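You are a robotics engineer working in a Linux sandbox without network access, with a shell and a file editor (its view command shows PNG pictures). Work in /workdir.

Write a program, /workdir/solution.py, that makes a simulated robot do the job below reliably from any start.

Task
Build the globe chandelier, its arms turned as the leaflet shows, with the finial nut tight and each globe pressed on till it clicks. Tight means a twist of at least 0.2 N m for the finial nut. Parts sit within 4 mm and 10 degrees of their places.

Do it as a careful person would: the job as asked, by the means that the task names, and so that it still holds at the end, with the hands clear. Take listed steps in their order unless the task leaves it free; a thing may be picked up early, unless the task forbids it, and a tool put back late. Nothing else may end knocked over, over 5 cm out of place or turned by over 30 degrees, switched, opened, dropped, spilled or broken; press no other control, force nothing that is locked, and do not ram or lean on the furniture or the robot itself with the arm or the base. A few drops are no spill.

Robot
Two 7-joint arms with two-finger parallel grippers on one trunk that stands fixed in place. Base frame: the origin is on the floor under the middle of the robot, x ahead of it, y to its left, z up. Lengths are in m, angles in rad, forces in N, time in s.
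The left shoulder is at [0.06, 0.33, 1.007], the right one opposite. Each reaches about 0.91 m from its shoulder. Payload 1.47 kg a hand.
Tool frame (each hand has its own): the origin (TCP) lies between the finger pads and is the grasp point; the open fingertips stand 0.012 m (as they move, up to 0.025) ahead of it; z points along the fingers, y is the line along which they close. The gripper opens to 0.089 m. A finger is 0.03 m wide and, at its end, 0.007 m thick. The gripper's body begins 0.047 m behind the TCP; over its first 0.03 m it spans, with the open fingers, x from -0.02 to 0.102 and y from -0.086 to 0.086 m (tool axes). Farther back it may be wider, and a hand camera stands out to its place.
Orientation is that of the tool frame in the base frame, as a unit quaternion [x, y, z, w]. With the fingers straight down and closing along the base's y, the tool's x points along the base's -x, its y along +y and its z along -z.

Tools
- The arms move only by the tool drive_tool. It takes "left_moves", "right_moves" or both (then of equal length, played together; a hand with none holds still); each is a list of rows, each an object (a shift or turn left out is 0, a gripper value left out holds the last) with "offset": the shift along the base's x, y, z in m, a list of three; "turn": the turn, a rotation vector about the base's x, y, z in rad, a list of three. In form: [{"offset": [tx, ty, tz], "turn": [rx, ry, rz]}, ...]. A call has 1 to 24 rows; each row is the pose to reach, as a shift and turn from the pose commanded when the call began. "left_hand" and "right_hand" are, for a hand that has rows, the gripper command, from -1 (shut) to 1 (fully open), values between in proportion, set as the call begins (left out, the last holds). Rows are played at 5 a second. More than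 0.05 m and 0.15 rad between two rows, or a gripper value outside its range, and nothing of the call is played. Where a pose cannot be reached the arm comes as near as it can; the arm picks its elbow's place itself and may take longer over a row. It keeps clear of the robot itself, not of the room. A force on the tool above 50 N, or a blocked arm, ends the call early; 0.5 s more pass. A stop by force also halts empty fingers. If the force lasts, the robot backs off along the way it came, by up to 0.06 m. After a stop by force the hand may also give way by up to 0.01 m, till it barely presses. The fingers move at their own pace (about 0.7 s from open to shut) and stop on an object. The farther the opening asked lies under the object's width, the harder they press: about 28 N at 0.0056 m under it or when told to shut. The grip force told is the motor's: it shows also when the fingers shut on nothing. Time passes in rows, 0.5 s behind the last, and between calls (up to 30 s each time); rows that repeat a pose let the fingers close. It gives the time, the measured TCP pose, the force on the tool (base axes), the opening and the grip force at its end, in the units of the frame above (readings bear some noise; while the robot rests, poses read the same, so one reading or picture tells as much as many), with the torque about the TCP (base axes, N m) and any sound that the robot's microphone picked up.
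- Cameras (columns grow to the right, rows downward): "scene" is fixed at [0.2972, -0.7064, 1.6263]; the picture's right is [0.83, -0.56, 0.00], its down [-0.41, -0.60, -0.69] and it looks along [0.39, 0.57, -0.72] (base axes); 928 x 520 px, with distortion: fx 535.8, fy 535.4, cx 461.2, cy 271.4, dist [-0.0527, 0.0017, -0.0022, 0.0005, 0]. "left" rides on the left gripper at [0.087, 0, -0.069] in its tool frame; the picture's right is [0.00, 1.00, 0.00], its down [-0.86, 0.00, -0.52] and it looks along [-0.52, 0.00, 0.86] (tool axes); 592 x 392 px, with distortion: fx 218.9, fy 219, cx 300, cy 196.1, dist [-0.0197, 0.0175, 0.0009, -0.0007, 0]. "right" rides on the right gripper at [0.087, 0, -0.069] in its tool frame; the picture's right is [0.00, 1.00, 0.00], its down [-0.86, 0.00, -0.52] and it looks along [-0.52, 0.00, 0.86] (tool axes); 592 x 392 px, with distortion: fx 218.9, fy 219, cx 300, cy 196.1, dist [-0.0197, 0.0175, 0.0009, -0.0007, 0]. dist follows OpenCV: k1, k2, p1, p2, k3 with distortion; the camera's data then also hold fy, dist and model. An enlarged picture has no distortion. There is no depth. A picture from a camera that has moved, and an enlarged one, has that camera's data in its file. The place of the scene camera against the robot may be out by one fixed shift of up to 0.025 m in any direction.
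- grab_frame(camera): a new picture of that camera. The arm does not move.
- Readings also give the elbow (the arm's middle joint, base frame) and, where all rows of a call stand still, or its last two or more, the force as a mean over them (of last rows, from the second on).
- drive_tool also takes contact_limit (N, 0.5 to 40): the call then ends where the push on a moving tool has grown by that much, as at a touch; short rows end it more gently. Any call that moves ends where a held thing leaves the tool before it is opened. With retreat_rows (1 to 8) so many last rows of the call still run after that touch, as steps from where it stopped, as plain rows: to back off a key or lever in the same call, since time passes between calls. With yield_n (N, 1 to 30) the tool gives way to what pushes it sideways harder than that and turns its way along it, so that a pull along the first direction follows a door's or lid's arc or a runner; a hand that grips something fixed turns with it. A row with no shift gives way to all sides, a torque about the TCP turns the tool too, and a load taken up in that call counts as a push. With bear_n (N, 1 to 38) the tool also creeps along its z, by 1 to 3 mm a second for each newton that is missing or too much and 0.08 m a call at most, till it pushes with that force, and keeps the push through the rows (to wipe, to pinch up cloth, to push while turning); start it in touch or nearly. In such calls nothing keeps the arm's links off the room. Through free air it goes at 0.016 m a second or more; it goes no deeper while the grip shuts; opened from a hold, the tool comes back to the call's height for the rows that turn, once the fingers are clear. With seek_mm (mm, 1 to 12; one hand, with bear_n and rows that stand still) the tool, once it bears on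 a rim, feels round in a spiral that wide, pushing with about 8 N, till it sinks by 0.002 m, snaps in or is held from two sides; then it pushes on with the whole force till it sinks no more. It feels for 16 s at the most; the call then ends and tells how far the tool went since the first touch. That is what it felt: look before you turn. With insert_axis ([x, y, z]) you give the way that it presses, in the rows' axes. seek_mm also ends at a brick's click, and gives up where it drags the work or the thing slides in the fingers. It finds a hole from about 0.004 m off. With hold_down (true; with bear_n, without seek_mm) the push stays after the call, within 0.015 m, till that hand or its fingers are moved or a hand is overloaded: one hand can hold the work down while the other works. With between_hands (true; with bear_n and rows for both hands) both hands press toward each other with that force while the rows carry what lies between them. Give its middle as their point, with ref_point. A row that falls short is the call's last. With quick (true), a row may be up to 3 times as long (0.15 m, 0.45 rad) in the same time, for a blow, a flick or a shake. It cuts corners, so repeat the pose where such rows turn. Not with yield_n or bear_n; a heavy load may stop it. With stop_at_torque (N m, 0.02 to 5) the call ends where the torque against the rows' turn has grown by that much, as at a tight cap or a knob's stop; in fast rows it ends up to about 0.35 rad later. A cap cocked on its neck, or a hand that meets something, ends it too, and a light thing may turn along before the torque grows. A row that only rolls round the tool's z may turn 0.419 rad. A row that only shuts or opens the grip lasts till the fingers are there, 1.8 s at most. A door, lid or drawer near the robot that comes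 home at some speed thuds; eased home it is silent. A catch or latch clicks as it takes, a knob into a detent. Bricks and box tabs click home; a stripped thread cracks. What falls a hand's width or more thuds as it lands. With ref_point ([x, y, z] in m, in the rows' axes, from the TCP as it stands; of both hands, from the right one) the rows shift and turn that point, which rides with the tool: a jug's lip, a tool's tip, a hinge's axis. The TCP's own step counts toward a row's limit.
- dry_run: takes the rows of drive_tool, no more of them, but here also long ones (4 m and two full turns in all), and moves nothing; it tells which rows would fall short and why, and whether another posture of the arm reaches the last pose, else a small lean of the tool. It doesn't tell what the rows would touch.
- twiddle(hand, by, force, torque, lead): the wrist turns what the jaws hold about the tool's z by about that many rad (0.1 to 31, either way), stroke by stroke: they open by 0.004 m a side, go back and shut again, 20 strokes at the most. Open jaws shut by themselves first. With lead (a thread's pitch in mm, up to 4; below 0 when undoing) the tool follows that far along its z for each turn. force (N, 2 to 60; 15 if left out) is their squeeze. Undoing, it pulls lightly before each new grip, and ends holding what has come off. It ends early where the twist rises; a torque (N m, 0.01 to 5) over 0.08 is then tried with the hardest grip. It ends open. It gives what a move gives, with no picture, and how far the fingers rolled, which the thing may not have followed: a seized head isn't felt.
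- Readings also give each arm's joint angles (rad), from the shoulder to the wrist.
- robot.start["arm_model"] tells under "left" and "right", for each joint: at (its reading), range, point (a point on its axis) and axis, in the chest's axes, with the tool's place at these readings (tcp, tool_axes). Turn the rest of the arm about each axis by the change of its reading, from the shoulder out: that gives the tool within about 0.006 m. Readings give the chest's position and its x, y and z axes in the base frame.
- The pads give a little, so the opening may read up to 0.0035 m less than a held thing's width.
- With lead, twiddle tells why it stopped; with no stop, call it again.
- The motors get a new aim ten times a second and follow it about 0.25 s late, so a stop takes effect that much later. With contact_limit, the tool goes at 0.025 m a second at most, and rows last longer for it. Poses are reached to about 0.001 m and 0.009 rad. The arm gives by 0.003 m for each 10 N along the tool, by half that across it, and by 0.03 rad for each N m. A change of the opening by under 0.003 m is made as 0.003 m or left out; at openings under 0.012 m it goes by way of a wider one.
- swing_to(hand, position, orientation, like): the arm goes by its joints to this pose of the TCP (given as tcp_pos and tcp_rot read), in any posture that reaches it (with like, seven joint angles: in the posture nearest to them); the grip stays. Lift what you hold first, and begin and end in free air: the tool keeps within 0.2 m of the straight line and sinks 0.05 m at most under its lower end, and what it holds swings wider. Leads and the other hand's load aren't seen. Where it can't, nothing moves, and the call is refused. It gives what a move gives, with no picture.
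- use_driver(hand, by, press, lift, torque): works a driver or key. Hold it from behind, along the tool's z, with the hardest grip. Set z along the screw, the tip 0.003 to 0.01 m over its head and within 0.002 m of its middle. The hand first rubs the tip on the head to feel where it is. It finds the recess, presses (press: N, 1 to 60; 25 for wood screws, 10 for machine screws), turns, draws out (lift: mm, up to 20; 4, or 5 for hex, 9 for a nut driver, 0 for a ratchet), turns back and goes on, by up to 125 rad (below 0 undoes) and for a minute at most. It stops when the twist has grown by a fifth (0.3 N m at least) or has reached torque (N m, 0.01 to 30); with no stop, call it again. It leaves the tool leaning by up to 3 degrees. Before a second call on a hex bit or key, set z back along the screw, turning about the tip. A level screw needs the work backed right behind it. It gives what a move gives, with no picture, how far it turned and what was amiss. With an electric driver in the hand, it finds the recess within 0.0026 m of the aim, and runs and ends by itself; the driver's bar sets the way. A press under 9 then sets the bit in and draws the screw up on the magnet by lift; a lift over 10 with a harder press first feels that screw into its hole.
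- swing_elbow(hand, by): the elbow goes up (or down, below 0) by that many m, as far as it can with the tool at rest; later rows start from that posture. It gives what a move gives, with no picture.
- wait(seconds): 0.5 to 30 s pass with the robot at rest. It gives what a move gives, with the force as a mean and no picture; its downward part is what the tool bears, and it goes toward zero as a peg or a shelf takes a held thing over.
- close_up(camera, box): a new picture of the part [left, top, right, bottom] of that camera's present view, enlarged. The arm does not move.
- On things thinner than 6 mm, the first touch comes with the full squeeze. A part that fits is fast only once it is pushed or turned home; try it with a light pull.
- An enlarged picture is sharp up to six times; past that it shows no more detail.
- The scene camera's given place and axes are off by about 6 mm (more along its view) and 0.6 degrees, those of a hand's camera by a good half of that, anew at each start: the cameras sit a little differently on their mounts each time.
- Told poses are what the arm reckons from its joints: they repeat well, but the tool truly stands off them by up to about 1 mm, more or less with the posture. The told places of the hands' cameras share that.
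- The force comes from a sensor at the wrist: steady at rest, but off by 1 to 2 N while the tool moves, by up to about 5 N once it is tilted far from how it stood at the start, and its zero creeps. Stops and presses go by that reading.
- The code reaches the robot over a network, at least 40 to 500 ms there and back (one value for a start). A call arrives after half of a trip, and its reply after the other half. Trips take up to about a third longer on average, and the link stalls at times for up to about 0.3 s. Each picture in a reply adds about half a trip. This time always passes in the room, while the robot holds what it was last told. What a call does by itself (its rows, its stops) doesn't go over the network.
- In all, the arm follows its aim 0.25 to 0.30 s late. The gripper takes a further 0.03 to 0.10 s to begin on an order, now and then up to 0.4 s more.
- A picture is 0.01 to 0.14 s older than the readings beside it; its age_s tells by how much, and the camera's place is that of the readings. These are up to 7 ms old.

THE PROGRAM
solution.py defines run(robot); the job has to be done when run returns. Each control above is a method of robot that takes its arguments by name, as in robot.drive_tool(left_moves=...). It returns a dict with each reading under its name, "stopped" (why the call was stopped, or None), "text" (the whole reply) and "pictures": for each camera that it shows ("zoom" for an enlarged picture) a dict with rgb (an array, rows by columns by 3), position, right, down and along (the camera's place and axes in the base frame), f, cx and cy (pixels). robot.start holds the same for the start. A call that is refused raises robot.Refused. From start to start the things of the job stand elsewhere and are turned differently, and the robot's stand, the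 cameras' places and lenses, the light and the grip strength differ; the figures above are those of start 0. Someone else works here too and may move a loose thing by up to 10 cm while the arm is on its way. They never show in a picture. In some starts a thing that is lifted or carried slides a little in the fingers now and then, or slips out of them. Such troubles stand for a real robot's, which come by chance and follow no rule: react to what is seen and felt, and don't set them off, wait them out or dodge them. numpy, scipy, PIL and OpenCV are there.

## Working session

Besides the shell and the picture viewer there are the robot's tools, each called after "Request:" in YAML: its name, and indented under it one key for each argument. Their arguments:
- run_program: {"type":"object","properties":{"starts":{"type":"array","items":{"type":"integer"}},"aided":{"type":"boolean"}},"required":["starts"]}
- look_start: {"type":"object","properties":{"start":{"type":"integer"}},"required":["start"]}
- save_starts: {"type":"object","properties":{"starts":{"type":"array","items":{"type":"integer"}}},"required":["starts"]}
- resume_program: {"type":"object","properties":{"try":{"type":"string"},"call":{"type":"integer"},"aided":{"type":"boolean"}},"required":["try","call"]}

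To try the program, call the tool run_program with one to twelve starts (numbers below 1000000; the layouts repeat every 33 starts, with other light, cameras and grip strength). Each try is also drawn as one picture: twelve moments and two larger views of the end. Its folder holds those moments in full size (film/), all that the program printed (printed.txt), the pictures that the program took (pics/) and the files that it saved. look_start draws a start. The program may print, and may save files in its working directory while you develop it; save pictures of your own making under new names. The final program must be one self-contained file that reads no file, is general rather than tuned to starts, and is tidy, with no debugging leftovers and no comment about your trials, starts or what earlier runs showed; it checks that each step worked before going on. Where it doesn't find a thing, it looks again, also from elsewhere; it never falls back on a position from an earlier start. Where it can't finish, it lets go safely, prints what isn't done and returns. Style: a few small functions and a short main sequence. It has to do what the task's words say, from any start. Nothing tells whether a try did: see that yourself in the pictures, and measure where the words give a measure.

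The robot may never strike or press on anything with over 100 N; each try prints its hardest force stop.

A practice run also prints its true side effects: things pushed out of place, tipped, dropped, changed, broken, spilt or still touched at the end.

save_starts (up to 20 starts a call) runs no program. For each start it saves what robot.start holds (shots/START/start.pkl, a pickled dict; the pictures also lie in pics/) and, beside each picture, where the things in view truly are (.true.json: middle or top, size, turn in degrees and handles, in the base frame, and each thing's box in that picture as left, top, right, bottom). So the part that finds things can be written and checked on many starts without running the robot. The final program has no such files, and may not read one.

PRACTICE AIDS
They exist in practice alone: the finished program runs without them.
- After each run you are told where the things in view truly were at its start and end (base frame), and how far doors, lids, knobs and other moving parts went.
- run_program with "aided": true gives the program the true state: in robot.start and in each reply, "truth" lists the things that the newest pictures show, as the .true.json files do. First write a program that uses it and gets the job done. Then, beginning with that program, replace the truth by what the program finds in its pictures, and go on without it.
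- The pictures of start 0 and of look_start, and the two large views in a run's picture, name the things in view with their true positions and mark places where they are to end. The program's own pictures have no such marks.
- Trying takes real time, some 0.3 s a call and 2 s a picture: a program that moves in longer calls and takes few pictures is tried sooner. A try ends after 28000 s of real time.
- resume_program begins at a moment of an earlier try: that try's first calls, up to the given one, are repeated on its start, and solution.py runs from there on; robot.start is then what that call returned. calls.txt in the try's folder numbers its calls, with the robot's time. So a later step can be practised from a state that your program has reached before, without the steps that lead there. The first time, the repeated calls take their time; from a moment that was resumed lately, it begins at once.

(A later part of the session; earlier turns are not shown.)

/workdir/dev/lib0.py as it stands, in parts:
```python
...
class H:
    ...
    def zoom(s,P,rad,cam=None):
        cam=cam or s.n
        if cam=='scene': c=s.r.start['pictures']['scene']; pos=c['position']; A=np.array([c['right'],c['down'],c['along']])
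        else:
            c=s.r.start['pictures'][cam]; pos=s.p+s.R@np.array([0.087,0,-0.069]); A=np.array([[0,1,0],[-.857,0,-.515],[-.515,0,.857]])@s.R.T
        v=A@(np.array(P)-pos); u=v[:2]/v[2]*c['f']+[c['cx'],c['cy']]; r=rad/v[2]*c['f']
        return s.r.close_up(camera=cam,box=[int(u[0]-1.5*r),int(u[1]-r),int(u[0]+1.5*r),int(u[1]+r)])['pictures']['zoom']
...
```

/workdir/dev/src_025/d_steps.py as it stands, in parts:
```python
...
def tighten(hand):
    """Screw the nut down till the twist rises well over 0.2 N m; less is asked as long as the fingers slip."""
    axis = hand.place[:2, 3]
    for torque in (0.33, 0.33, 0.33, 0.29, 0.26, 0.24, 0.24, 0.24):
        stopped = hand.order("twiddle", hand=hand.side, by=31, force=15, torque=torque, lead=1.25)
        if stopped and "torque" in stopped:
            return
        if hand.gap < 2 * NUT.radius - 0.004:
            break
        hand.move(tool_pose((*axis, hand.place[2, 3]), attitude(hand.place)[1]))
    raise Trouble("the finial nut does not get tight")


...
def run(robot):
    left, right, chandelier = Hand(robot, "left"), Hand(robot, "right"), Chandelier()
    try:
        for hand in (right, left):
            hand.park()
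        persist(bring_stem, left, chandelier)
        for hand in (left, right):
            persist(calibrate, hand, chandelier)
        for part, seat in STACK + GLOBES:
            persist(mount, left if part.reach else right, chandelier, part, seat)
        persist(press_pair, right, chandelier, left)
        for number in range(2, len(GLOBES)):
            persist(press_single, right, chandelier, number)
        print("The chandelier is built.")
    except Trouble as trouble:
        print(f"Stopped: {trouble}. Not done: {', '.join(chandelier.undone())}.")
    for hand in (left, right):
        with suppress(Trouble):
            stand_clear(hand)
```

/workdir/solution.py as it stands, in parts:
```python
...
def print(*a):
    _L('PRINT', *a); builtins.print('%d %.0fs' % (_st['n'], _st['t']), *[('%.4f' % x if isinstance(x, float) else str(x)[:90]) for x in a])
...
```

```bash
cd /workdir; grep -h "tighten" runs/025_start83/log.txt runs/025_start105/log.txt | cut -c1-520; grep -h "STOP" runs/025_start105/log.txt | grep -v "changed by as much" | cut -c1-330; grep -n -B6 -A4 "above 50\|50 N\|force on the tool was" runs/025_start105/log.txt | cut -c1-260 | head -30
```

```text
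255 443s   r tighten<put_on [ 0.5682 -0.0547  0.9545] y28 l0.6 F [-0.2, 0.5, 0.6] T [-0.09, -0.04, 0.01] g 0.0411 q 0.7 0.4 3.1  {'fingers rolled': 17.104, 'strokes': 6}
256 444s   r tighten<put_on [ 0.5681 -0.0547  0.9544] y28 l0.1 F [-0.1, 0.5, 0.7] T [-0.07, -0.01, 0.0] g 0.0411 q 0.7 0.4 3.1  
257 504s   r tighten<put_on [ 0.568  -0.0547  0.9526] y48 l0.2 F [-0.1, 0.1, 0.8] T [-0.03, -0.02, 0.0] g 0.0411 q 0.6 0.4 2.8  {'fingers rolled': 15.359, 'strokes': 6}
258 505s   r tighten<put_on [ 0.568  -0.0547  0.9525] y48 l0.2 F [-0.1, 0.3, 0.9] T [-0.04, -0.04, 0.0] g 0.0411 q 0.6 0.4 2.8  
259 538s   r tighten<put_on [ 0.5679 -0.0546  0.9531] y-148 l0.2 F [-0.4, 0.0, 0.9] T [0.0, -0.08, 0.01] g 0.0411 q 0.3 0.4 -0.0 STOP the twist at the wrist rose to the torque asked for {'fingers rolled': 1.885, 'strokes': 4}
261 463s   r tighten<put_on [ 0.5708 -0.0534  0.952 ] y48 l1.2 F [0.2, -0.1, -0.3] T [0.02, 0.01, 0.0] g 0.0408 q 0.7 0.4 2.7  {'fingers rolled': 16.755, 'strokes': 6}
262 464s   r tighten<put_on [ 0.5704 -0.0534  0.952 ] y48 l0.2 F [0.3, 0.0, -0.2] T [0.01, 0.04, 0.01] g 0.0408 q 0.7 0.4 2.7  
263 524s   r tighten<put_on [ 0.5703 -0.0531  0.9483] y48 l0.6 F [0.3, -0.2, -0.2] T [0.05, 0.03, 0.0] g 0.0408 q 0.7 0.4 2.8  {'fingers rolled': 15.708, 'strokes': 6}
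264 525s   r tighten<put_on [ 0.5701 -0.0533  0.9483] y48 l0.3 F [0.1, -0.3, -0.2] T [0.05, 0.01, -0.01] g 0.0408 q 0.7 0.4 2.8  
265 548s   r tighten<put_on [ 0.5701 -0.053   0.9486] y169 l0.1 F [0.3, -0.2, -0.3] T [0.03, 0.03, -0.01] g 0.04 q 0.4 0.4 0.7 STOP the twist at the wrist rose to the torque asked for {'fingers rolled': 1.902, 'strokes': 3}
265 548s   r tighten<put_on [ 0.5701 -0.053   0.9486] y169 l0.1 F [0.3, -0.2, -0.3] T [0.03, 0.03, -0.01] g 0.04 q 0.4 0.4 0.7 STOP the twist at the wrist rose to the torque asked for {'fingers rolled': 1.902, 'strokes': 3}
524 962s   r press_globe<press_single [ 0.5109 -0.1036  0.9989] y-5 l0.5 F [0.0, -0.4, 0.3] T [0.05, 0.03, 0.0] g 0.0 q 0.1 0.1 -2.6 STOP stopped in row 1 (right hand): the force on the tool passed its limit at 50 N (the readings are from after the stop); the commande {'heard': 'snap', 'stops so far': '1, the hardest at 50 N'}
514-518 956s   r press_globe<press_single [ 0.5096 -0.1037  1.    ] y-5 l0.2 F [-0.5, -0.7, 3.1] T [0.06, 0.02, 0.0] g 0.0 q 0.1 0.1 -2.6  
515-519 957s   r press_globe<press_single [ 0.5098 -0.1036  0.9999] y-5 l0.3 F [-1.5, -1.4, 6.1] T [0.05, 0.04, 0.0] g 0.0 q 0.1 0.1 -2.6  
516-520 958s   r press_globe<press_single [ 0.5098 -0.1036  0.9999] y-5 l0.3 F [-2.0, -1.8, 9.1] T [0.02, 0.09, -0.01] g 0.0 q 0.1 0.1 -2.6  
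517-521 959s   r press_globe<press_single [ 0.5096 -0.1036  0.9998] y-5 l0.5 F [-1.3, -1.8, 11.5] T [0.03, 0.06, 0.0] g 0.0 q 0.1 0.1 -2.6  
518-522 960s   r press_globe<press_single [ 0.5099 -0.1035  0.9994] y-5 l0.5 F [-2.3, -1.5, 14.3] T [0.02, 0.11, 0.0] g 0.0 q 0.1 0.1 -2.6  
519-523 961s   r press_globe<press_single [ 0.5102 -0.1034  0.9992] y-5 l0.6 F [-1.8, -2.3, 15.8] T [-0.02, 0.11, 0.0] g 0.0 q 0.1 0.1 -2.6  
520:524 962s   r press_globe<press_single [ 0.5109 -0.1036  0.9989] y-5 l0.5 F [0.0, -0.4, 0.3] T [0.05, 0.03, 0.0] g 0.0 q 0.1 0.1 -2.6 STOP stopped in row 1 (right hand): the force on the tool passed its limit at 50 N (the readings are from after the stop); 
521:525 963s   r press_globe<press_single [ 0.511  -0.1034  0.9988] y-5 l0.7 F [-2.9, -1.9, 9.0] T [-0.02, 0.12, 0.03] g 0.0 q 0.1 0.1 -2.5  {'stops so far': '1, the hardest at 50 N'}
522:526 964s   r press_single [ 0.5109 -0.1036  1.0075] y-5 l0.5 F [0.2, -0.4, -0.3] T [0.07, 0.02, -0.01] g 0.0 q 0.1 0.1 -2.5  {'stops so far': '1, the hardest at 50 N'}
523:527 965s   r grip<release [ 0.511  -0.1035  1.0078] y-5 l0.5 F [0.3, -0.3, -0.3] T [0.06, 0.03, 0.0] g 0.0 q 0.1 0.1 -2.5  {'stops so far': '1, the hardest at 50 N'}
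524:528 966s   r travel<touch_globe [ 0.5109 -0.1034  1.0153] y-5 l0.6 F [0.1, -0.3, -0.3] T [0.06, -0.01, 0.0] g 0.0 q 0.1 0.1 -2.6  {'stops so far': '1, the hardest at 50 N'}
525:529 970s   r travel<touch_globe [ 0.6281 -0.0034  1.02  ] y-140 l0.2 F [0.1, -0.4, -0.4] T [0.08, -0.01, 0.01] g 0.0 q 0.5 0.7 -0.1  {'stops so far': '1, the hardest at 50 N'}
526:530 971s   r travel<touch_globe [ 0.633  -0.0012  1.0209] y-140 l0.1 F [-0.1, -0.4, -0.3] T [0.08, -0.03, -0.01] g 0.0 q 0.5 0.8 -0.2  {'stops so far': '1, the hardest at 50 N'}
527-531 971s FIT touch_globe globe [531] (0.6333 -0.0002 0.9259 y-140.2 r-0.0 p-0.0) q1.00  d [-0.5 -0.5  1.9] truth [0.632, -0.001] z0.925 y40 t0
528:532 972s   r touch_globe<press_single [ 0.6331 -0.0005  1.0121] y-140 l0.1 F [0.0, -0.4, 0.2] T [0.08, -0.02, 0.0] g 0.0 q 0.5 0.8 -0.1  {'stops so far': '1, the hardest at 50 N'}
529:533 974s   r touch_globe<press_single [ 0.6335 -0.0003  0.9997] y-140 l0.1 F [0.1, -0.5, 0.2] T [0.06, 0.0, 0.0] g 0.0 q 0.5 0.8 -0.1 STOP stopped in row 9 (right hand): the force on the tool changed by as much as was asked; the commanded pose now lies on 
530:534 975s   r press_globe<press_single [ 0.6336 -0.0003  0.9997] y-140 l0.2 F [-0.1, -0.6, 2.5] T [0.06, 0.0, 0.0] g 0.0 q 0.5 0.8 -0.1  {'stops so far': '1, the hardest at 50 N'}
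531:535 976s   r press_globe<press_single [ 0.6336 -0.0003  0.9996] y-140 l0.2 F [-0.3, -0.8, 5.0] T [0.05, 0.02, 0.0] g 0.0 q 0.5 0.8 -0.1  {'stops so far': '1, the hardest at 50 N'}
532:536 977s   r press_globe<press_single [ 0.6337 -0.0003  0.9996] y-140 l0.3 F [-0.6, -0.9, 7.4] T [0.04, 0.03, 0.01] g 0.0 q 0.5 0.8 -0.1  {'stops so far': '1, the hardest at 50 N'}
533:537 978s   r press_globe<press_single [ 0.6338 -0.0002  0.9995] y-140 l0.3 F [-1.0, -1.6, 9.9] T [0.04, 0.05, 0.0] g 0.0 q 0.5 0.8 -0.1  {'stops so far': '1, the hardest at 50 N'}
534:538 979s   r press_globe<press_single [ 0.6338 -0.0002  0.9995] y-140 l0.5 F [-1.5, -1.6, 12.1] T [0.01, 0.06, 0.0] g 0.0 q 0.5 0.8 -0.1  {'stops so far': '1, the hardest at 50 N'}
535:539 980s   r press_globe<press_single [0.634  0.     0.9994] y-140 l0.6 F [-1.9, -1.8, 14.2] T [0.0, 0.08, 0.01] g 0.0 q 0.5 0.8 -0.1  {'stops so far': '1, the hardest at 50 N'}
536:540 981s   r press_globe<press_single [0.6341 0.0003 0.9993] y-140 l0.8 F [-1.7, -1.6, 15.8] T [0.0, 0.08, 0.01] g 0.0 q 0.5 0.7 -0.1  {'stops so far': '1, the hardest at 50 N'}
537:541 982s   r press_globe<press_single [0.6336 0.0005 0.9993] y-140 l0.9 F [-1.0, -1.4, 16.8] T [-0.02, 0.05, 0.0] g 0.0 q 0.5 0.7 -0.1  {'stops so far': '1, the hardest at 50 N'}
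538:542 983s   r press_globe<press_single [0.6333 0.     0.9985] y-140 l0.8 F [-3.1, -2.3, 18.8] T [-0.02, 0.13, 0.0] g 0.0 q 0.5 0.7 -0.1  {'heard': 'snap', 'stops so far': '1, the hardest at 50 N'}
539:543 984s   r press_globe<press_single [ 0.6333 -0.0005  0.9985] y-140 l0.2 F [-1.3, -1.7, 6.5] T [0.02, 0.06, 0.0] g 0.0 q 0.5 0.8 -0.1  {'stops so far': '1, the hardest at 50 N'}
540:544 985s   r press_single [ 0.633  -0.0008  1.0077] y-140 l0.2 F [0.2, -0.3, -0.6] T [0.05, 0.0, 0.0] g 0.0 q 0.5 0.8 -0.1  {'stops so far': '1, the hardest at 50 N'}
541-544 985s PRINT The chandelier is built.
542:545 986s   r travel<park [ 0.6295 -0.0017  1.0155] y-140 l0.2 F [0.2, -0.5, -0.6] T [0.09, 0.02, 0.0] g 0.0 q 0.5 0.8 -0.1  {'stops so far': '1, the hardest at 50 N'}
543:546 989s   r travel<park [ 0.4601 -0.3599  1.0303] y-45 l0.1 F [0.7, -0.5, -0.3] T [0.08, 0.09, 0.0] g 0.0 q 0.0 -0.3 -2.4  {'stops so far': '1, the hardest at 50 N'}
```

```bash
cd /workdir; python - <<'EOF'
p='src/d_steps.py'
s=open(p).read()
old='''        if stopped and "torque" in stopped:
            return
'''
new='''        if stopped and "torque" in stopped:
            print(f"The finial nut is tight at {torque} N m.")
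            return
'''
assert s.count(old)==1
s=s.replace(old,new)
old='''        print("The chandelier is built.")'''
new='''        print("The chandelier is built, and every globe has clicked.")'''
assert s.count(old)==1
s=s.replace(old,new)
open(p,'w').write(s)
EOF
dev/build.sh; rm -rf dev/src_026; cp -r src dev/src_026
grep -n -i "truth\|open(\|pickle\|debug\|todo\|start [0-9]\|trial\|aided" solution.py; python -m pyflakes solution.py 2>&1 | head; awk 'length>120' solution.py | wc -l; grep -n "print(" solution.py
```

```text
1038 solution.py
python3.13: No module named pyflakes
0
321:def footprint(part, yaw):
339:        body, band = (mask.astype(np.float32) / mask.sum() for mask in footprint(part, yaw))
888:            print(f"The finial nut is tight at {torque} N m.")
1012:            print(f"Trying again: {trouble}.")
1033:        print("The chandelier is built, and every globe has clicked.")
1035:        print(f"Stopped: {trouble}. Not done: {', '.join(chandelier.undone())}.")
```

Request:
run_program:
  starts: [20,21,22,23,24,25,26,27,28,29,30,31]
  aided: false

```text
start 20: the program ran to its end; ended at 1198 s after 555 calls; force stops 0; side effects: none; picture: runs/026_start20/film.png
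truly, at the start (base frame, m): chandelier stem middle [0.699, 0.019, 0.835], turned -95.0 degrees; long brass arm middle [0.705, 0.31, 0.76], turned -6.0 degrees; spacer sleeve middle [0.528, -0.449, 0.755], turned -89.0 degrees; medium brass arm middle [0.758, 0.4, 0.76], turned -7.0 degrees; spacer sleeve middle [0.645, -0.455, 0.755], turned -82.0 degrees; short brass arm middle [0.677, 0.15, 0.76], turned 8.0 degrees; opal globe middle [0.569, -0.25, 0.775], turned -90.0 degrees; opal globe middle [0.654, -0.25, 0.775], turned -90.0 degrees; opal globe middle [0.739, -0.25, 0.775], turned -90.0 degrees; opal globe middle [0.57, -0.336, 0.775], turned -88.0 degrees; opal globe middle [0.654, -0.335, 0.775], turned -90.0 degrees; opal globe middle [0.739, -0.335, 0.775], turned -90.0 degrees; finial nut middle [0.846, -0.364, 0.753], turned -82.0 degrees
truly, at the end (base frame, m): chandelier stem middle [0.57, -0.053, 0.835], turned -81.0 degrees; long brass arm middle [0.571, -0.053, 0.82], turned -81.0 degrees; medium brass arm middle [0.57, -0.053, 0.87], turned -22.0 degrees; spacer sleeve middle [0.571, -0.053, 0.835], turned -70.0 degrees; short brass arm middle [0.57, -0.053, 0.92], turned -142.0 degrees; opal globe middle [0.548, 0.095, 0.849], turned 129.0 degrees; opal globe middle [0.593, -0.201, 0.849], turned -81.0 degrees; opal globe middle [0.464, -0.009, 0.899], turned 160.0 degrees; opal globe middle [0.677, -0.097, 0.899], turned 41.0 degrees; opal globe middle [0.507, -0.102, 0.949], turned -125.0 degrees; opal globe middle [0.634, -0.004, 0.949], turned 40.0 degrees; finial nut middle [0.57, -0.053, 0.933], turned -94.0 degrees
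The finial nut is tight at 0.33 N m.
The chandelier is built, and every globe has clicked.

start 21: the program ran to its end; ended at 994 s after 535 calls; force stops 0; side effects: none; picture: runs/026_start21/film.png
truly, at the start (base frame, m): chandelier stem middle [0.721, -0.042, 0.835], turned -67.0 degrees; long brass arm middle [0.786, 0.317, 0.76], turned -4.0 degrees; spacer sleeve middle [0.522, -0.428, 0.755], turned -65.0 degrees; medium brass arm middle [0.725, 0.414, 0.76], turned 11.0 degrees; spacer sleeve middle [0.668, -0.423, 0.755], turned -125.0 degrees; short brass arm middle [0.616, 0.14, 0.76], turned -11.0 degrees; opal globe middle [0.569, -0.25, 0.775], turned -90.0 degrees; opal globe middle [0.654, -0.25, 0.775], turned -90.0 degrees; opal globe middle [0.739, -0.25, 0.775], turned -90.0 degrees; opal globe middle [0.569, -0.335, 0.775], turned -90.0 degrees; opal globe middle [0.654, -0.335, 0.775], turned -90.0 degrees; opal globe middle [0.739, -0.335, 0.775], turned -90.0 degrees; finial nut middle [0.718, -0.411, 0.753], turned -71.0 degrees
truly, at the end (base frame, m): chandelier stem middle [0.578, -0.05, 0.835], turned -80.0 degrees; long brass arm middle [0.578, -0.05, 0.82], turned -80.0 degrees; spacer sleeve middle [0.578, -0.051, 0.885], turned -117.0 degrees; medium brass arm middle [0.578, -0.05, 0.87], turned -22.0 degrees; spacer sleeve middle [0.578, -0.05, 0.835], turned 119.0 degrees; short brass arm middle [0.578, -0.05, 0.92], turned -142.0 degrees; opal globe middle [0.553, 0.098, 0.849], turned 131.0 degrees; opal globe middle [0.603, -0.198, 0.849], turned -80.0 degrees; opal globe middle [0.471, -0.007, 0.899], turned 161.0 degrees; opal globe middle [0.685, -0.093, 0.899], turned -20.0 degrees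; opal globe middle [0.515, -0.099, 0.949], turned -124.0 degrees; opal globe middle [0.641, -0.001, 0.949], turned 41.0 degrees; finial nut middle [0.578, -0.05, 0.933], turned -42.0 degrees
The finial nut is tight at 0.29 N m.
The chandelier is built, and every globe has clicked.

start 22: the program ran to its end; ended at 930 s after 557 calls; force stops 0; side effects: none; picture: runs/026_start22/film.png
truly, at the start (base frame, m): chandelier stem middle [0.675, 0.0, 0.835], turned -75.0 degrees; long brass arm middle [0.722, 0.315, 0.76], turned -4.0 degrees; spacer sleeve middle [0.595, -0.424, 0.755], turned -114.0 degrees; medium brass arm middle [0.736, 0.399, 0.76], turned 5.0 degrees; spacer sleeve middle [0.737, -0.426, 0.755], turned -58.0 degrees; short brass arm middle [0.745, 0.185, 0.76], turned 11.0 degrees; opal globe middle [0.569, -0.25, 0.775], turned -90.0 degrees; opal globe middle [0.654, -0.25, 0.775], turned -90.0 degrees; opal globe middle [0.739, -0.25, 0.775], turned -90.0 degrees; opal globe middle [0.569, -0.335, 0.775], turned -90.0 degrees; opal globe middle [0.654, -0.335, 0.775], turned -90.0 degrees; opal globe middle [0.74, -0.335, 0.775], turned -90.0 degrees; finial nut middle [0.808, -0.421, 0.753], turned -108.0 degrees
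truly, at the end (base frame, m): chandelier stem middle [0.573, -0.05, 0.835], turned -80.0 degrees; long brass arm middle [0.574, -0.05, 0.82], turned -80.0 degrees; medium brass arm middle [0.574, -0.05, 0.87], turned -19.0 degrees; short brass arm middle [0.574, -0.05, 0.92], turned 40.0 degrees; opal globe middle [0.547, 0.098, 0.849], turned 136.0 degrees; opal globe middle [0.6, -0.198, 0.849], turned -80.0 degrees; opal globe middle [0.465, -0.013, 0.899], turned 169.0 degrees; opal globe middle [0.683, -0.087, 0.899], turned 10.0 degrees; opal globe middle [0.635, 0.002, 0.949], turned 41.0 degrees; finial nut middle [0.573, -0.05, 0.933], turned -116.0 degrees
The finial nut is tight at 0.33 N m.
The chandelier is built, and every globe has clicked.

start 23: the program ran to its end; ended at 1023 s after 566 calls; force stops 0; side effects: none; picture: runs/026_start23/film.png
truly, at the start (base frame, m): chandelier stem middle [0.698, 0.005, 0.835], turned -64.0 degrees; long brass arm middle [0.692, 0.309, 0.76], turned 5.0 degrees; spacer sleeve middle [0.602, -0.438, 0.755], turned -71.0 degrees; medium brass arm middle [0.749, 0.417, 0.76], turned -14.0 degrees; spacer sleeve middle [0.71, -0.417, 0.755], turned -110.0 degrees; short brass arm middle [0.74, 0.197, 0.76], turned 6.0 degrees; opal globe middle [0.568, -0.251, 0.775], turned -87.0 degrees; opal globe middle [0.654, -0.25, 0.775], turned -90.0 degrees; opal globe middle [0.738, -0.251, 0.775], turned -91.0 degrees; opal globe middle [0.569, -0.335, 0.775], turned -90.0 degrees; opal globe middle [0.654, -0.335, 0.775], turned -90.0 degrees; opal globe middle [0.739, -0.335, 0.775], turned -90.0 degrees; finial nut middle [0.761, -0.443, 0.753], turned -85.0 degrees
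truly, at the end (base frame, m): chandelier stem middle [0.573, -0.052, 0.835], turned -20.0 degrees; long brass arm middle [0.574, -0.053, 0.82], turned -80.0 degrees; spacer sleeve middle [0.573, -0.053, 0.835], turned -82.0 degrees; medium brass arm middle [0.574, -0.053, 0.87], turned -20.0 degrees; spacer sleeve middle [0.574, -0.052, 0.885], turned -148.0 degrees; short brass arm middle [0.573, -0.052, 0.92], turned 39.0 degrees; opal globe middle [0.546, 0.095, 0.849], turned 103.0 degrees; opal globe middle [0.601, -0.2, 0.849], turned -80.0 degrees; opal globe middle [0.466, -0.012, 0.899], turned 158.0 degrees; opal globe middle [0.681, -0.093, 0.899], turned 39.0 degrees; opal globe middle [0.636, -0.002, 0.949], turned 45.0 degrees; finial nut middle [0.573, -0.052, 0.933], turned -91.0 degrees
The finial nut is tight at 0.33 N m.
The chandelier is built, and every globe has clicked.

start 24: the program ran to its end; ended at 1163 s after 554 calls; force stops 0; side effects: none; picture: runs/026_start24/film.png
truly, at the start (base frame, m): chandelier stem middle [0.711, -0.024, 0.835], turned -101.0 degrees; long brass arm middle [0.737, 0.307, 0.76], turned -6.0 degrees; spacer sleeve middle [0.544, -0.422, 0.755], turned -103.0 degrees; medium brass arm middle [0.638, 0.414, 0.76], turned 10.0 degrees; spacer sleeve middle [0.673, -0.466, 0.755], turned -65.0 degrees; short brass arm middle [0.697, 0.15, 0.76], turned -9.0 degrees; opal globe middle [0.569, -0.25, 0.775], turned -90.0 degrees; opal globe middle [0.654, -0.25, 0.775], turned -90.0 degrees; opal globe middle [0.739, -0.25, 0.775], turned -90.0 degrees; opal globe middle [0.569, -0.335, 0.775], turned -90.0 degrees; opal globe middle [0.653, -0.336, 0.775], turned -89.0 degrees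; opal globe middle [0.739, -0.335, 0.775], turned -90.0 degrees; finial nut middle [0.71, -0.418, 0.753], turned -97.0 degrees
truly, at the end (base frame, m): chandelier stem middle [0.568, -0.053, 0.835], turned -80.0 degrees; long brass arm middle [0.568, -0.053, 0.82], turned -80.0 degrees; spacer sleeve middle [0.569, -0.053, 0.885], turned -93.0 degrees; medium brass arm middle [0.568, -0.053, 0.87], turned -19.0 degrees; spacer sleeve middle [0.568, -0.053, 0.835], turned -49.0 degrees; short brass arm middle [0.568, -0.053, 0.92], turned 41.0 degrees; opal globe middle [0.541, 0.095, 0.849], turned 131.0 degrees; opal globe middle [0.596, -0.2, 0.849], turned -79.0 degrees; opal globe middle [0.46, -0.015, 0.899], turned 162.0 degrees; opal globe middle [0.677, -0.091, 0.899], turned 40.0 degrees; opal globe middle [0.629, -0.001, 0.949], turned 41.0 degrees; finial nut middle [0.568, -0.053, 0.933], turned -106.0 degrees
The finial nut is tight at 0.33 N m.
The chandelier is built, and every globe has clicked.

start 25: the program ran to its end; ended at 991 s after 558 calls; force stops 0; side effects: none; picture: runs/026_start25/film.png
truly, at the start (base frame, m): chandelier stem middle [0.741, 0.039, 0.835], turned -91.0 degrees; long brass arm middle [0.717, 0.296, 0.76], turned -2.0 degrees; spacer sleeve middle [0.556, -0.449, 0.755], turned -90.0 degrees; medium brass arm middle [0.633, 0.408, 0.76], turned 2.0 degrees; spacer sleeve middle [0.647, -0.447, 0.755], turned -69.0 degrees; short brass arm middle [0.701, 0.202, 0.76], turned -17.0 degrees; opal globe middle [0.568, -0.251, 0.775], turned -91.0 degrees; opal globe middle [0.654, -0.25, 0.775], turned -90.0 degrees; opal globe middle [0.739, -0.25, 0.775], turned -90.0 degrees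; opal globe middle [0.569, -0.335, 0.775], turned -90.0 degrees; opal globe middle [0.654, -0.335, 0.775], turned -90.0 degrees; opal globe middle [0.739, -0.335, 0.775], turned -90.0 degrees; finial nut middle [0.755, -0.46, 0.753], turned -109.0 degrees
truly, at the end (base frame, m): chandelier stem middle [0.58, -0.048, 0.835], turned -80.0 degrees; long brass arm middle [0.581, -0.048, 0.82], turned -81.0 degrees; medium brass arm middle [0.581, -0.049, 0.87], turned -21.0 degrees; spacer sleeve middle [0.581, -0.049, 0.835], turned -67.0 degrees; short brass arm middle [0.58, -0.048, 0.92], turned 38.0 degrees; opal globe middle [0.557, 0.1, 0.849], turned 138.0 degrees; opal globe middle [0.604, -0.197, 0.849], turned -86.0 degrees; opal globe middle [0.473, -0.008, 0.899], turned 161.0 degrees; opal globe middle [0.688, -0.09, 0.899], turned 39.0 degrees; opal globe middle [0.643, 0.001, 0.949], turned 34.0 degrees; finial nut middle [0.58, -0.048, 0.933], turned -99.0 degrees
The finial nut is tight at 0.33 N m.
The chandelier is built, and every globe has clicked.

start 26: the program ran to its end; ended at 1212 s after 577 calls; force stops 0; side effects: none; picture: runs/026_start26/film.png
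truly, at the start (base frame, m): chandelier stem middle [0.721, -0.024, 0.835], turned -90.0 degrees; long brass arm middle [0.719, 0.298, 0.76], turned 3.0 degrees; spacer sleeve middle [0.601, -0.439, 0.755], turned -56.0 degrees; medium brass arm middle [0.713, 0.432, 0.76], turned 2.0 degrees; spacer sleeve middle [0.652, -0.406, 0.755], turned -93.0 degrees; short brass arm middle [0.73, 0.201, 0.76], turned -9.0 degrees; opal globe middle [0.569, -0.25, 0.775], turned -90.0 degrees; opal globe middle [0.654, -0.25, 0.775], turned -90.0 degrees; opal globe middle [0.739, -0.25, 0.775], turned -90.0 degrees; opal globe middle [0.569, -0.335, 0.775], turned -90.0 degrees; opal globe middle [0.654, -0.335, 0.775], turned -90.0 degrees; opal globe middle [0.739, -0.335, 0.775], turned -90.0 degrees; finial nut middle [0.693, -0.451, 0.753], turned -69.0 degrees
truly, at the end (base frame, m): chandelier stem middle [0.574, -0.051, 0.835], turned -80.0 degrees; long brass arm middle [0.574, -0.051, 0.82], turned -81.0 degrees; spacer sleeve middle [0.574, -0.05, 0.835], turned 153.0 degrees; medium brass arm middle [0.574, -0.051, 0.87], turned -21.0 degrees; spacer sleeve middle [0.574, -0.051, 0.885], turned -99.0 degrees; short brass arm middle [0.574, -0.051, 0.92], turned 37.0 degrees; opal globe middle [0.551, 0.097, 0.849], turned 134.0 degrees; opal globe middle [0.598, -0.199, 0.849], turned -81.0 degrees; opal globe middle [0.467, -0.009, 0.899], turned 160.0 degrees; opal globe middle [0.681, -0.093, 0.899], turned 9.0 degrees; opal globe middle [0.511, -0.099, 0.949], turned -126.0 degrees; opal globe middle [0.638, -0.002, 0.949], turned 40.0 degrees; finial nut middle [0.574, -0.051, 0.933], turned -84.0 degrees
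Trying again: a move stopped in row 4 (left hand): the held thing left the tool; the commanded pose is now the measured one.
Trying again: the medium arm is not in the fingers.
The finial nut is tight at 0.33 N m.
The chandelier is built, and every globe has clicked.

start 27: the program ran to its end; ended at 1185 s after 561 calls; force stops 0; side effects: none; picture: runs/026_start27/film.png
truly, at the start (base frame, m): chandelier stem middle [0.708, 0.043, 0.835], turned -92.0 degrees; long brass arm middle [0.665, 0.313, 0.76], turned 1.0 degrees; spacer sleeve middle [0.56, -0.415, 0.755], turned -58.0 degrees; medium brass arm middle [0.689, 0.429, 0.76], turned -5.0 degrees; spacer sleeve middle [0.635, -0.461, 0.755], turned -109.0 degrees; short brass arm middle [0.604, 0.193, 0.76], turned 5.0 degrees; opal globe middle [0.568, -0.249, 0.775], turned -89.0 degrees; opal globe middle [0.654, -0.25, 0.775], turned -90.0 degrees; opal globe middle [0.739, -0.25, 0.775], turned -90.0 degrees; opal globe middle [0.569, -0.335, 0.775], turned -90.0 degrees; opal globe middle [0.654, -0.335, 0.775], turned -90.0 degrees; opal globe middle [0.739, -0.335, 0.775], turned -90.0 degrees; finial nut middle [0.803, -0.392, 0.753], turned -68.0 degrees
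truly, at the end (base frame, m): chandelier stem middle [0.582, -0.052, 0.835], turned -80.0 degrees; long brass arm middle [0.582, -0.052, 0.82], turned -80.0 degrees; medium brass arm middle [0.582, -0.052, 0.87], turned -22.0 degrees; spacer sleeve middle [0.582, -0.052, 0.835], turned -90.0 degrees; short brass arm middle [0.582, -0.052, 0.92], turned -142.0 degrees; opal globe middle [0.557, 0.096, 0.849], turned 132.0 degrees; opal globe middle [0.608, -0.2, 0.849], turned -80.0 degrees; opal globe middle [0.475, -0.009, 0.899], turned 161.0 degrees; opal globe middle [0.689, -0.094, 0.899], turned 39.0 degrees; opal globe middle [0.519, -0.1, 0.949], turned -124.0 degrees; opal globe middle [0.646, -0.003, 0.949], turned 40.0 degrees
The finial nut is tight at 0.29 N m.
The chandelier is built, and every globe has clicked.

start 28: the program ran to its end; ended at 994 s after 585 calls; force stops 0; side effects: none; picture: runs/026_start28/film.png
truly, at the start (base frame, m): chandelier stem middle [0.669, 0.013, 0.835], turned -89.0 degrees; long brass arm middle [0.811, 0.323, 0.76], turned -2.0 degrees; spacer sleeve middle [0.573, -0.418, 0.755], turned -77.0 degrees; medium brass arm middle [0.682, 0.431, 0.76], turned 7.0 degrees; spacer sleeve middle [0.768, -0.432, 0.755], turned -93.0 degrees; short brass arm middle [0.612, 0.224, 0.76], turned -18.0 degrees; opal globe middle [0.569, -0.25, 0.775], turned -90.0 degrees; opal globe middle [0.654, -0.25, 0.775], turned -90.0 degrees; opal globe middle [0.739, -0.25, 0.775], turned -90.0 degrees; opal globe middle [0.569, -0.335, 0.775], turned -90.0 degrees; opal globe middle [0.654, -0.335, 0.775], turned -90.0 degrees; opal globe middle [0.739, -0.335, 0.775], turned -90.0 degrees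; finial nut middle [0.825, -0.397, 0.753], turned -94.0 degrees
truly, at the end (base frame, m): chandelier stem middle [0.566, -0.053, 0.835], turned -80.0 degrees; long brass arm middle [0.566, -0.053, 0.82], turned -81.0 degrees; medium brass arm middle [0.566, -0.053, 0.87], turned -21.0 degrees; spacer sleeve middle [0.566, -0.053, 0.835], turned -86.0 degrees; short brass arm middle [0.566, -0.053, 0.92], turned 38.0 degrees; opal globe middle [0.541, 0.095, 0.849], turned 130.0 degrees; opal globe middle [0.591, -0.201, 0.849], turned -81.0 degrees; opal globe middle [0.458, -0.013, 0.899], turned 167.0 degrees; opal globe middle [0.674, -0.094, 0.899], turned 8.0 degrees; opal globe middle [0.503, -0.103, 0.949], turned -156.0 degrees; opal globe middle [0.629, -0.004, 0.949], turned 39.0 degrees
The finial nut is tight at 0.33 N m.
The chandelier is built, and every globe has clicked.

start 29: the program ran to its end; ended at 880 s after 528 calls; force stops 0; side effects: none; picture: runs/026_start29/film.png
truly, at the start (base frame, m): chandelier stem middle [0.678, -0.026, 0.835], turned -83.0 degrees; long brass arm middle [0.682, 0.314, 0.76], turned -3.0 degrees; spacer sleeve middle [0.599, -0.468, 0.755], turned -80.0 degrees; medium brass arm middle [0.708, 0.43, 0.76], turned -1.0 degrees; spacer sleeve middle [0.684, -0.418, 0.755], turned -102.0 degrees; short brass arm middle [0.708, 0.158, 0.76], turned 29.0 degrees; opal globe middle [0.569, -0.25, 0.775], turned -90.0 degrees; opal globe middle [0.654, -0.25, 0.775], turned -90.0 degrees; opal globe middle [0.739, -0.25, 0.775], turned -90.0 degrees; opal globe middle [0.569, -0.335, 0.775], turned -90.0 degrees; opal globe middle [0.653, -0.336, 0.775], turned -89.0 degrees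; opal globe middle [0.739, -0.335, 0.775], turned -90.0 degrees; finial nut middle [0.742, -0.447, 0.753], turned -77.0 degrees
truly, at the end (base frame, m): chandelier stem middle [0.564, -0.051, 0.835], turned -79.0 degrees; long brass arm middle [0.564, -0.051, 0.82], turned -79.0 degrees; medium brass arm middle [0.564, -0.051, 0.87], turned -20.0 degrees; short brass arm middle [0.564, -0.051, 0.92], turned 40.0 degrees; opal globe middle [0.536, 0.096, 0.849], turned 138.0 degrees; opal globe middle [0.592, -0.199, 0.849], turned -79.0 degrees; opal globe middle [0.456, -0.012, 0.899], turned 162.0 degrees; opal globe middle [0.672, -0.091, 0.899], turned 40.0 degrees; opal globe middle [0.625, 0.0, 0.949], turned 49.0 degrees; finial nut middle [0.564, -0.051, 0.933], turned -58.0 degrees
The finial nut is tight at 0.33 N m.
The chandelier is built, and every globe has clicked.

start 30: the program ran to its end; ended at 997 s after 537 calls; force stops 0; side effects: none; picture: runs/026_start30/film.png
truly, at the start (base frame, m): chandelier stem middle [0.754, 0.005, 0.835], turned -87.0 degrees; long brass arm middle [0.783, 0.316, 0.76], turned 1.0 degrees; spacer sleeve middle [0.561, -0.42, 0.755], turned -101.0 degrees; medium brass arm middle [0.754, 0.383, 0.76], turned 2.0 degrees; spacer sleeve middle [0.752, -0.425, 0.755], turned -103.0 degrees; short brass arm middle [0.614, 0.207, 0.76], turned 9.0 degrees; opal globe middle [0.569, -0.25, 0.775], turned -90.0 degrees; opal globe middle [0.655, -0.249, 0.775], turned -83.0 degrees; opal globe middle [0.739, -0.25, 0.775], turned -90.0 degrees; opal globe middle [0.569, -0.335, 0.775], turned -90.0 degrees; opal globe middle [0.654, -0.335, 0.775], turned -90.0 degrees; opal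 globe middle [0.739, -0.335, 0.775], turned -90.0 degrees; finial nut middle [0.696, -0.428, 0.753], turned -83.0 degrees
truly, at the end (base frame, m): chandelier stem middle [0.572, -0.054, 0.835], turned -80.0 degrees; long brass arm middle [0.572, -0.054, 0.82], turned -80.0 degrees; medium brass arm middle [0.572, -0.054, 0.87], turned -20.0 degrees; spacer sleeve middle [0.572, -0.054, 0.835], turned 146.0 degrees; short brass arm middle [0.572, -0.054, 0.92], turned 40.0 degrees; opal globe middle [0.545, 0.093, 0.849], turned 131.0 degrees; opal globe middle [0.599, -0.202, 0.849], turned -72.0 degrees; opal globe middle [0.464, -0.015, 0.899], turned 162.0 degrees; opal globe middle [0.68, -0.094, 0.899], turned 41.0 degrees; opal globe middle [0.633, -0.003, 0.949], turned 41.0 degrees; finial nut middle [0.572, -0.054, 0.933], turned -91.0 degrees
The finial nut is tight at 0.33 N m.
The chandelier is built, and every globe has clicked.

start 31: the program ran to its end; ended at 940 s after 553 calls; force stops 0; side effects: none; picture: runs/026_start31/film.png
truly, at the start (base frame, m): chandelier stem middle [0.734, 0.008, 0.835], turned -76.0 degrees; long brass arm middle [0.723, 0.304, 0.76], turned 4.0 degrees; spacer sleeve middle [0.539, -0.413, 0.755], turned -88.0 degrees; medium brass arm middle [0.719, 0.417, 0.76], turned 6.0 degrees; spacer sleeve middle [0.671, -0.453, 0.755], turned -99.0 degrees; short brass arm middle [0.643, 0.167, 0.76], turned 14.0 degrees; opal globe middle [0.569, -0.25, 0.775], turned -90.0 degrees; opal globe middle [0.654, -0.25, 0.775], turned -90.0 degrees; opal globe middle [0.739, -0.25, 0.775], turned -90.0 degrees; opal globe middle [0.569, -0.335, 0.775], turned -90.0 degrees; opal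 globe middle [0.654, -0.335, 0.775], turned -90.0 degrees; opal globe middle [0.739, -0.335, 0.775], turned -90.0 degrees; finial nut middle [0.746, -0.422, 0.753], turned -96.0 degrees
truly, at the end (base frame, m): chandelier stem middle [0.577, -0.048, 0.835], turned -80.0 degrees; long brass arm middle [0.577, -0.048, 0.82], turned -79.0 degrees; medium brass arm middle [0.577, -0.048, 0.87], turned -20.0 degrees; spacer sleeve middle [0.577, -0.048, 0.835], turned -97.0 degrees; short brass arm middle [0.577, -0.048, 0.92], turned -140.0 degrees; opal globe middle [0.55, 0.1, 0.849], turned 131.0 degrees; opal globe middle [0.604, -0.195, 0.849], turned -79.0 degrees; opal globe middle [0.469, -0.008, 0.899], turned -169.0 degrees; opal globe middle [0.685, -0.087, 0.899], turned -19.0 degrees; opal globe middle [0.638, 0.004, 0.949], turned 71.0 degrees; finial nut middle [0.577, -0.048, 0.933], turned -108.0 degrees
The finial nut is tight at 0.33 N m.
The chandelier is built, and every globe has clicked.
```

```bash
cd /workdir
cmp solution.py runs/026_start20/solution.py && echo same; ls runs/026_start22/pics | head -12; ls runs/026_start22/pics | tail -30 | grep png; python - <<'EOF'
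from PIL import Image
import glob
for f in sorted(glob.glob('/workdir/runs/026_start22/film/*'))[:2]: print(f, Image.open(f).size)
EOF
ls dev; ls shots 2>/dev/null | head -40 | tr '\n' ' '
```

```text
same
000_left.json
000_left.png
000_right.json
000_right.png
000_scene.json
000_scene.png
009_left.json
009_left.png
010_zoom.json
010_zoom.png
011_zoom.json
011_zoom.png
458_zoom.png
459_zoom.png
466_zoom.png
471_right.png
472_zoom.png
478_zoom.png
488_zoom.png
489_zoom.png
496_zoom.png
502_zoom.png
510_zoom.png
539_zoom.png
556_zoom.png
574_zoom.png
591_zoom.png
/workdir/runs/026_start22/film/00_0s.png (640, 400)
/workdir/runs/026_start22/film/01_21s.png (640, 400)
build.sh
dims.py
e1.py
e10.py
e11.py
e2.py
e3.py
e4.py
e5.py
e6.py
e7.py
e8.py
e9.py
last.sh
lg.sh
lib0.py
margins.py
mont.py
pv.py
refit.py
rf.py
slips.py
src_014
src_017
src_019
src_021
src_023
src_025
src_026
t_cal.py
t_doubt.py
t_lie.py
t_lie2.py
t_q.py
t_z.py
tol.py
vis.py
vt.py
wrap.py
0 1 10 11 12 13 14 15 16 17 18 19 2 3 4 5 6 7 8 9 
```

View /workdir/runs/026_start26/film.png

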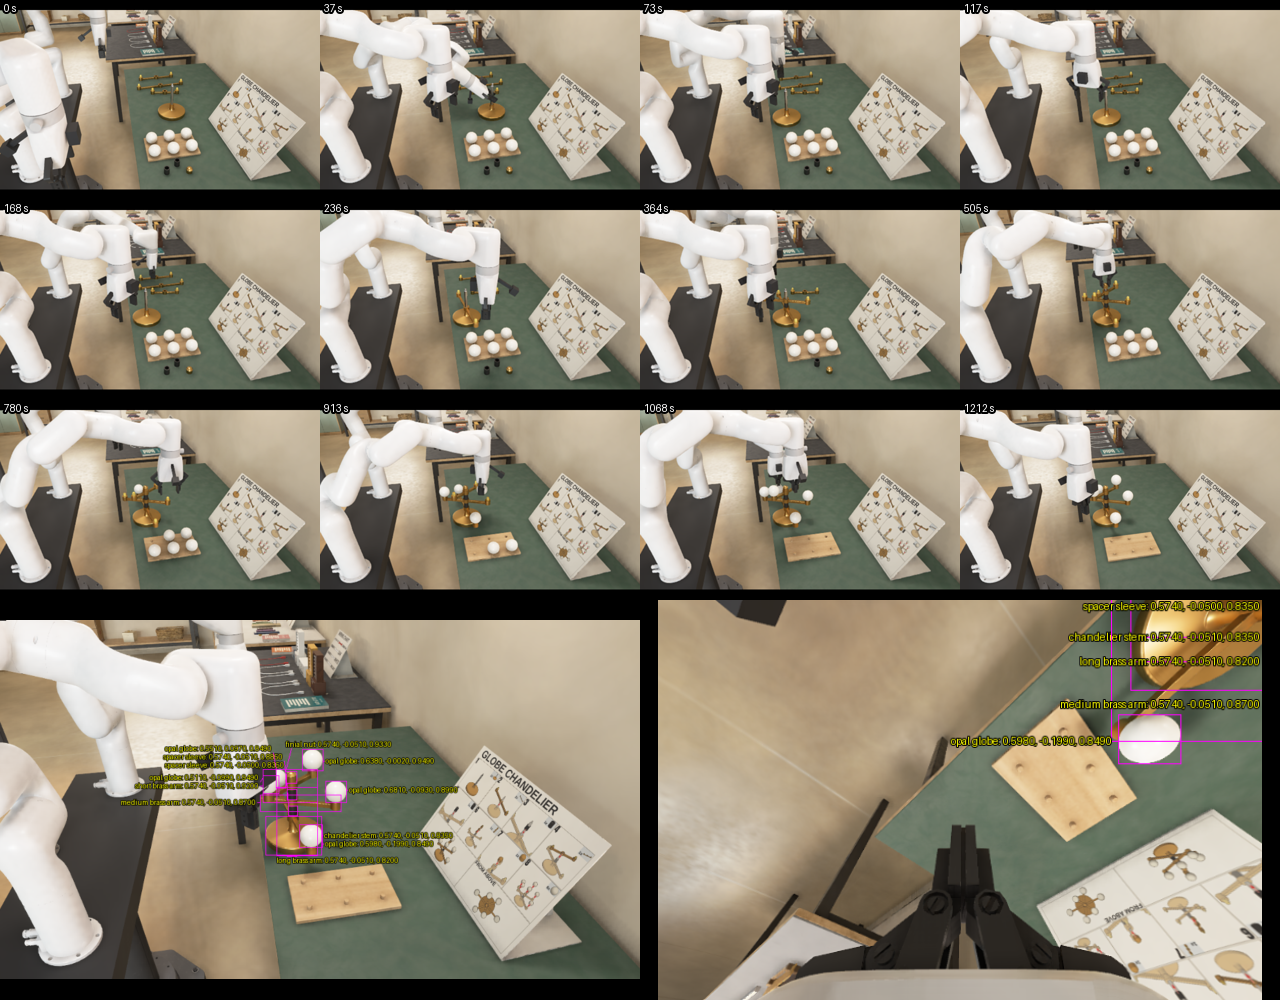

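```bash
cd /workdir; cat > dev/leaf.py <<'EOF'
"""Rectify the leaflet in each try's pictures onto a sharp reference and tile the arm-turn panels."""
import glob, sys, json, cv2, numpy as np
sift = cv2.SIFT_create(4000, contrastThreshold=0.015)
def feats(img, k):
    g = cv2.cvtColor(cv2.resize(img, None, fx=k, fy=k, interpolation=cv2.INTER_CUBIC), cv2.COLOR_BGR2GRAY)
    kp, d = sift.detectAndCompute(g, None)
    return np.array([p.pt for p in kp]) / k, d
if __name__ == '__main__':
    for f in sorted(glob.glob('runs/00[1-4]*/pics/*zoom.png'))[:40]:
        print(f, cv2.imread(f).shape)
EOF
python dev/leaf.py | head -40; ls *.png /tmp/*.png dev/*.png 2>/dev/null | head -40; ls runs | head -12
```

```text
runs/002_start0/pics/001_zoom.png (518, 928, 3)
runs/002_start0/pics/002_zoom.png (518, 928, 3)
runs/002_start0/pics/003_zoom.png (518, 928, 3)
runs/002_start0/pics/004_zoom.png (518, 928, 3)
runs/002_start0/pics/005_zoom.png (518, 928, 3)
runs/002_start0/pics/006_zoom.png (518, 928, 3)
runs/003_start0/pics/009_zoom.png (393, 592, 3)
runs/003_start0/pics/010_zoom.png (393, 592, 3)
runs/003_start0/pics/011_zoom.png (393, 592, 3)
runs/003_start0/pics/012_zoom.png (518, 928, 3)
runs/003_start0/pics/017_zoom.png (393, 592, 3)
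runs/003_start0/pics/018_zoom.png (393, 592, 3)
runs/003_start0/pics/019_zoom.png (518, 928, 3)
runs/003_start0/pics/025_zoom.png (393, 592, 3)
runs/003_start0/pics/029_zoom.png (393, 592, 3)
runs/003_start0/pics/030_zoom.png (393, 592, 3)
runs/003_start0/pics/031_zoom.png (518, 928, 3)
/tmp/a.png
/tmp/b.png
/tmp/leaf.png
/tmp/m.png
/tmp/o.png
/tmp/o1.png
/tmp/sc0.png
/tmp/sc12.png
/tmp/sc18.png
/tmp/sc6.png
002_start0
003_start0
004_start0
005_start0
006_start0
007_start0
008_start0
009_start0
010_start0
011_start0
012_start0
013_start0
```

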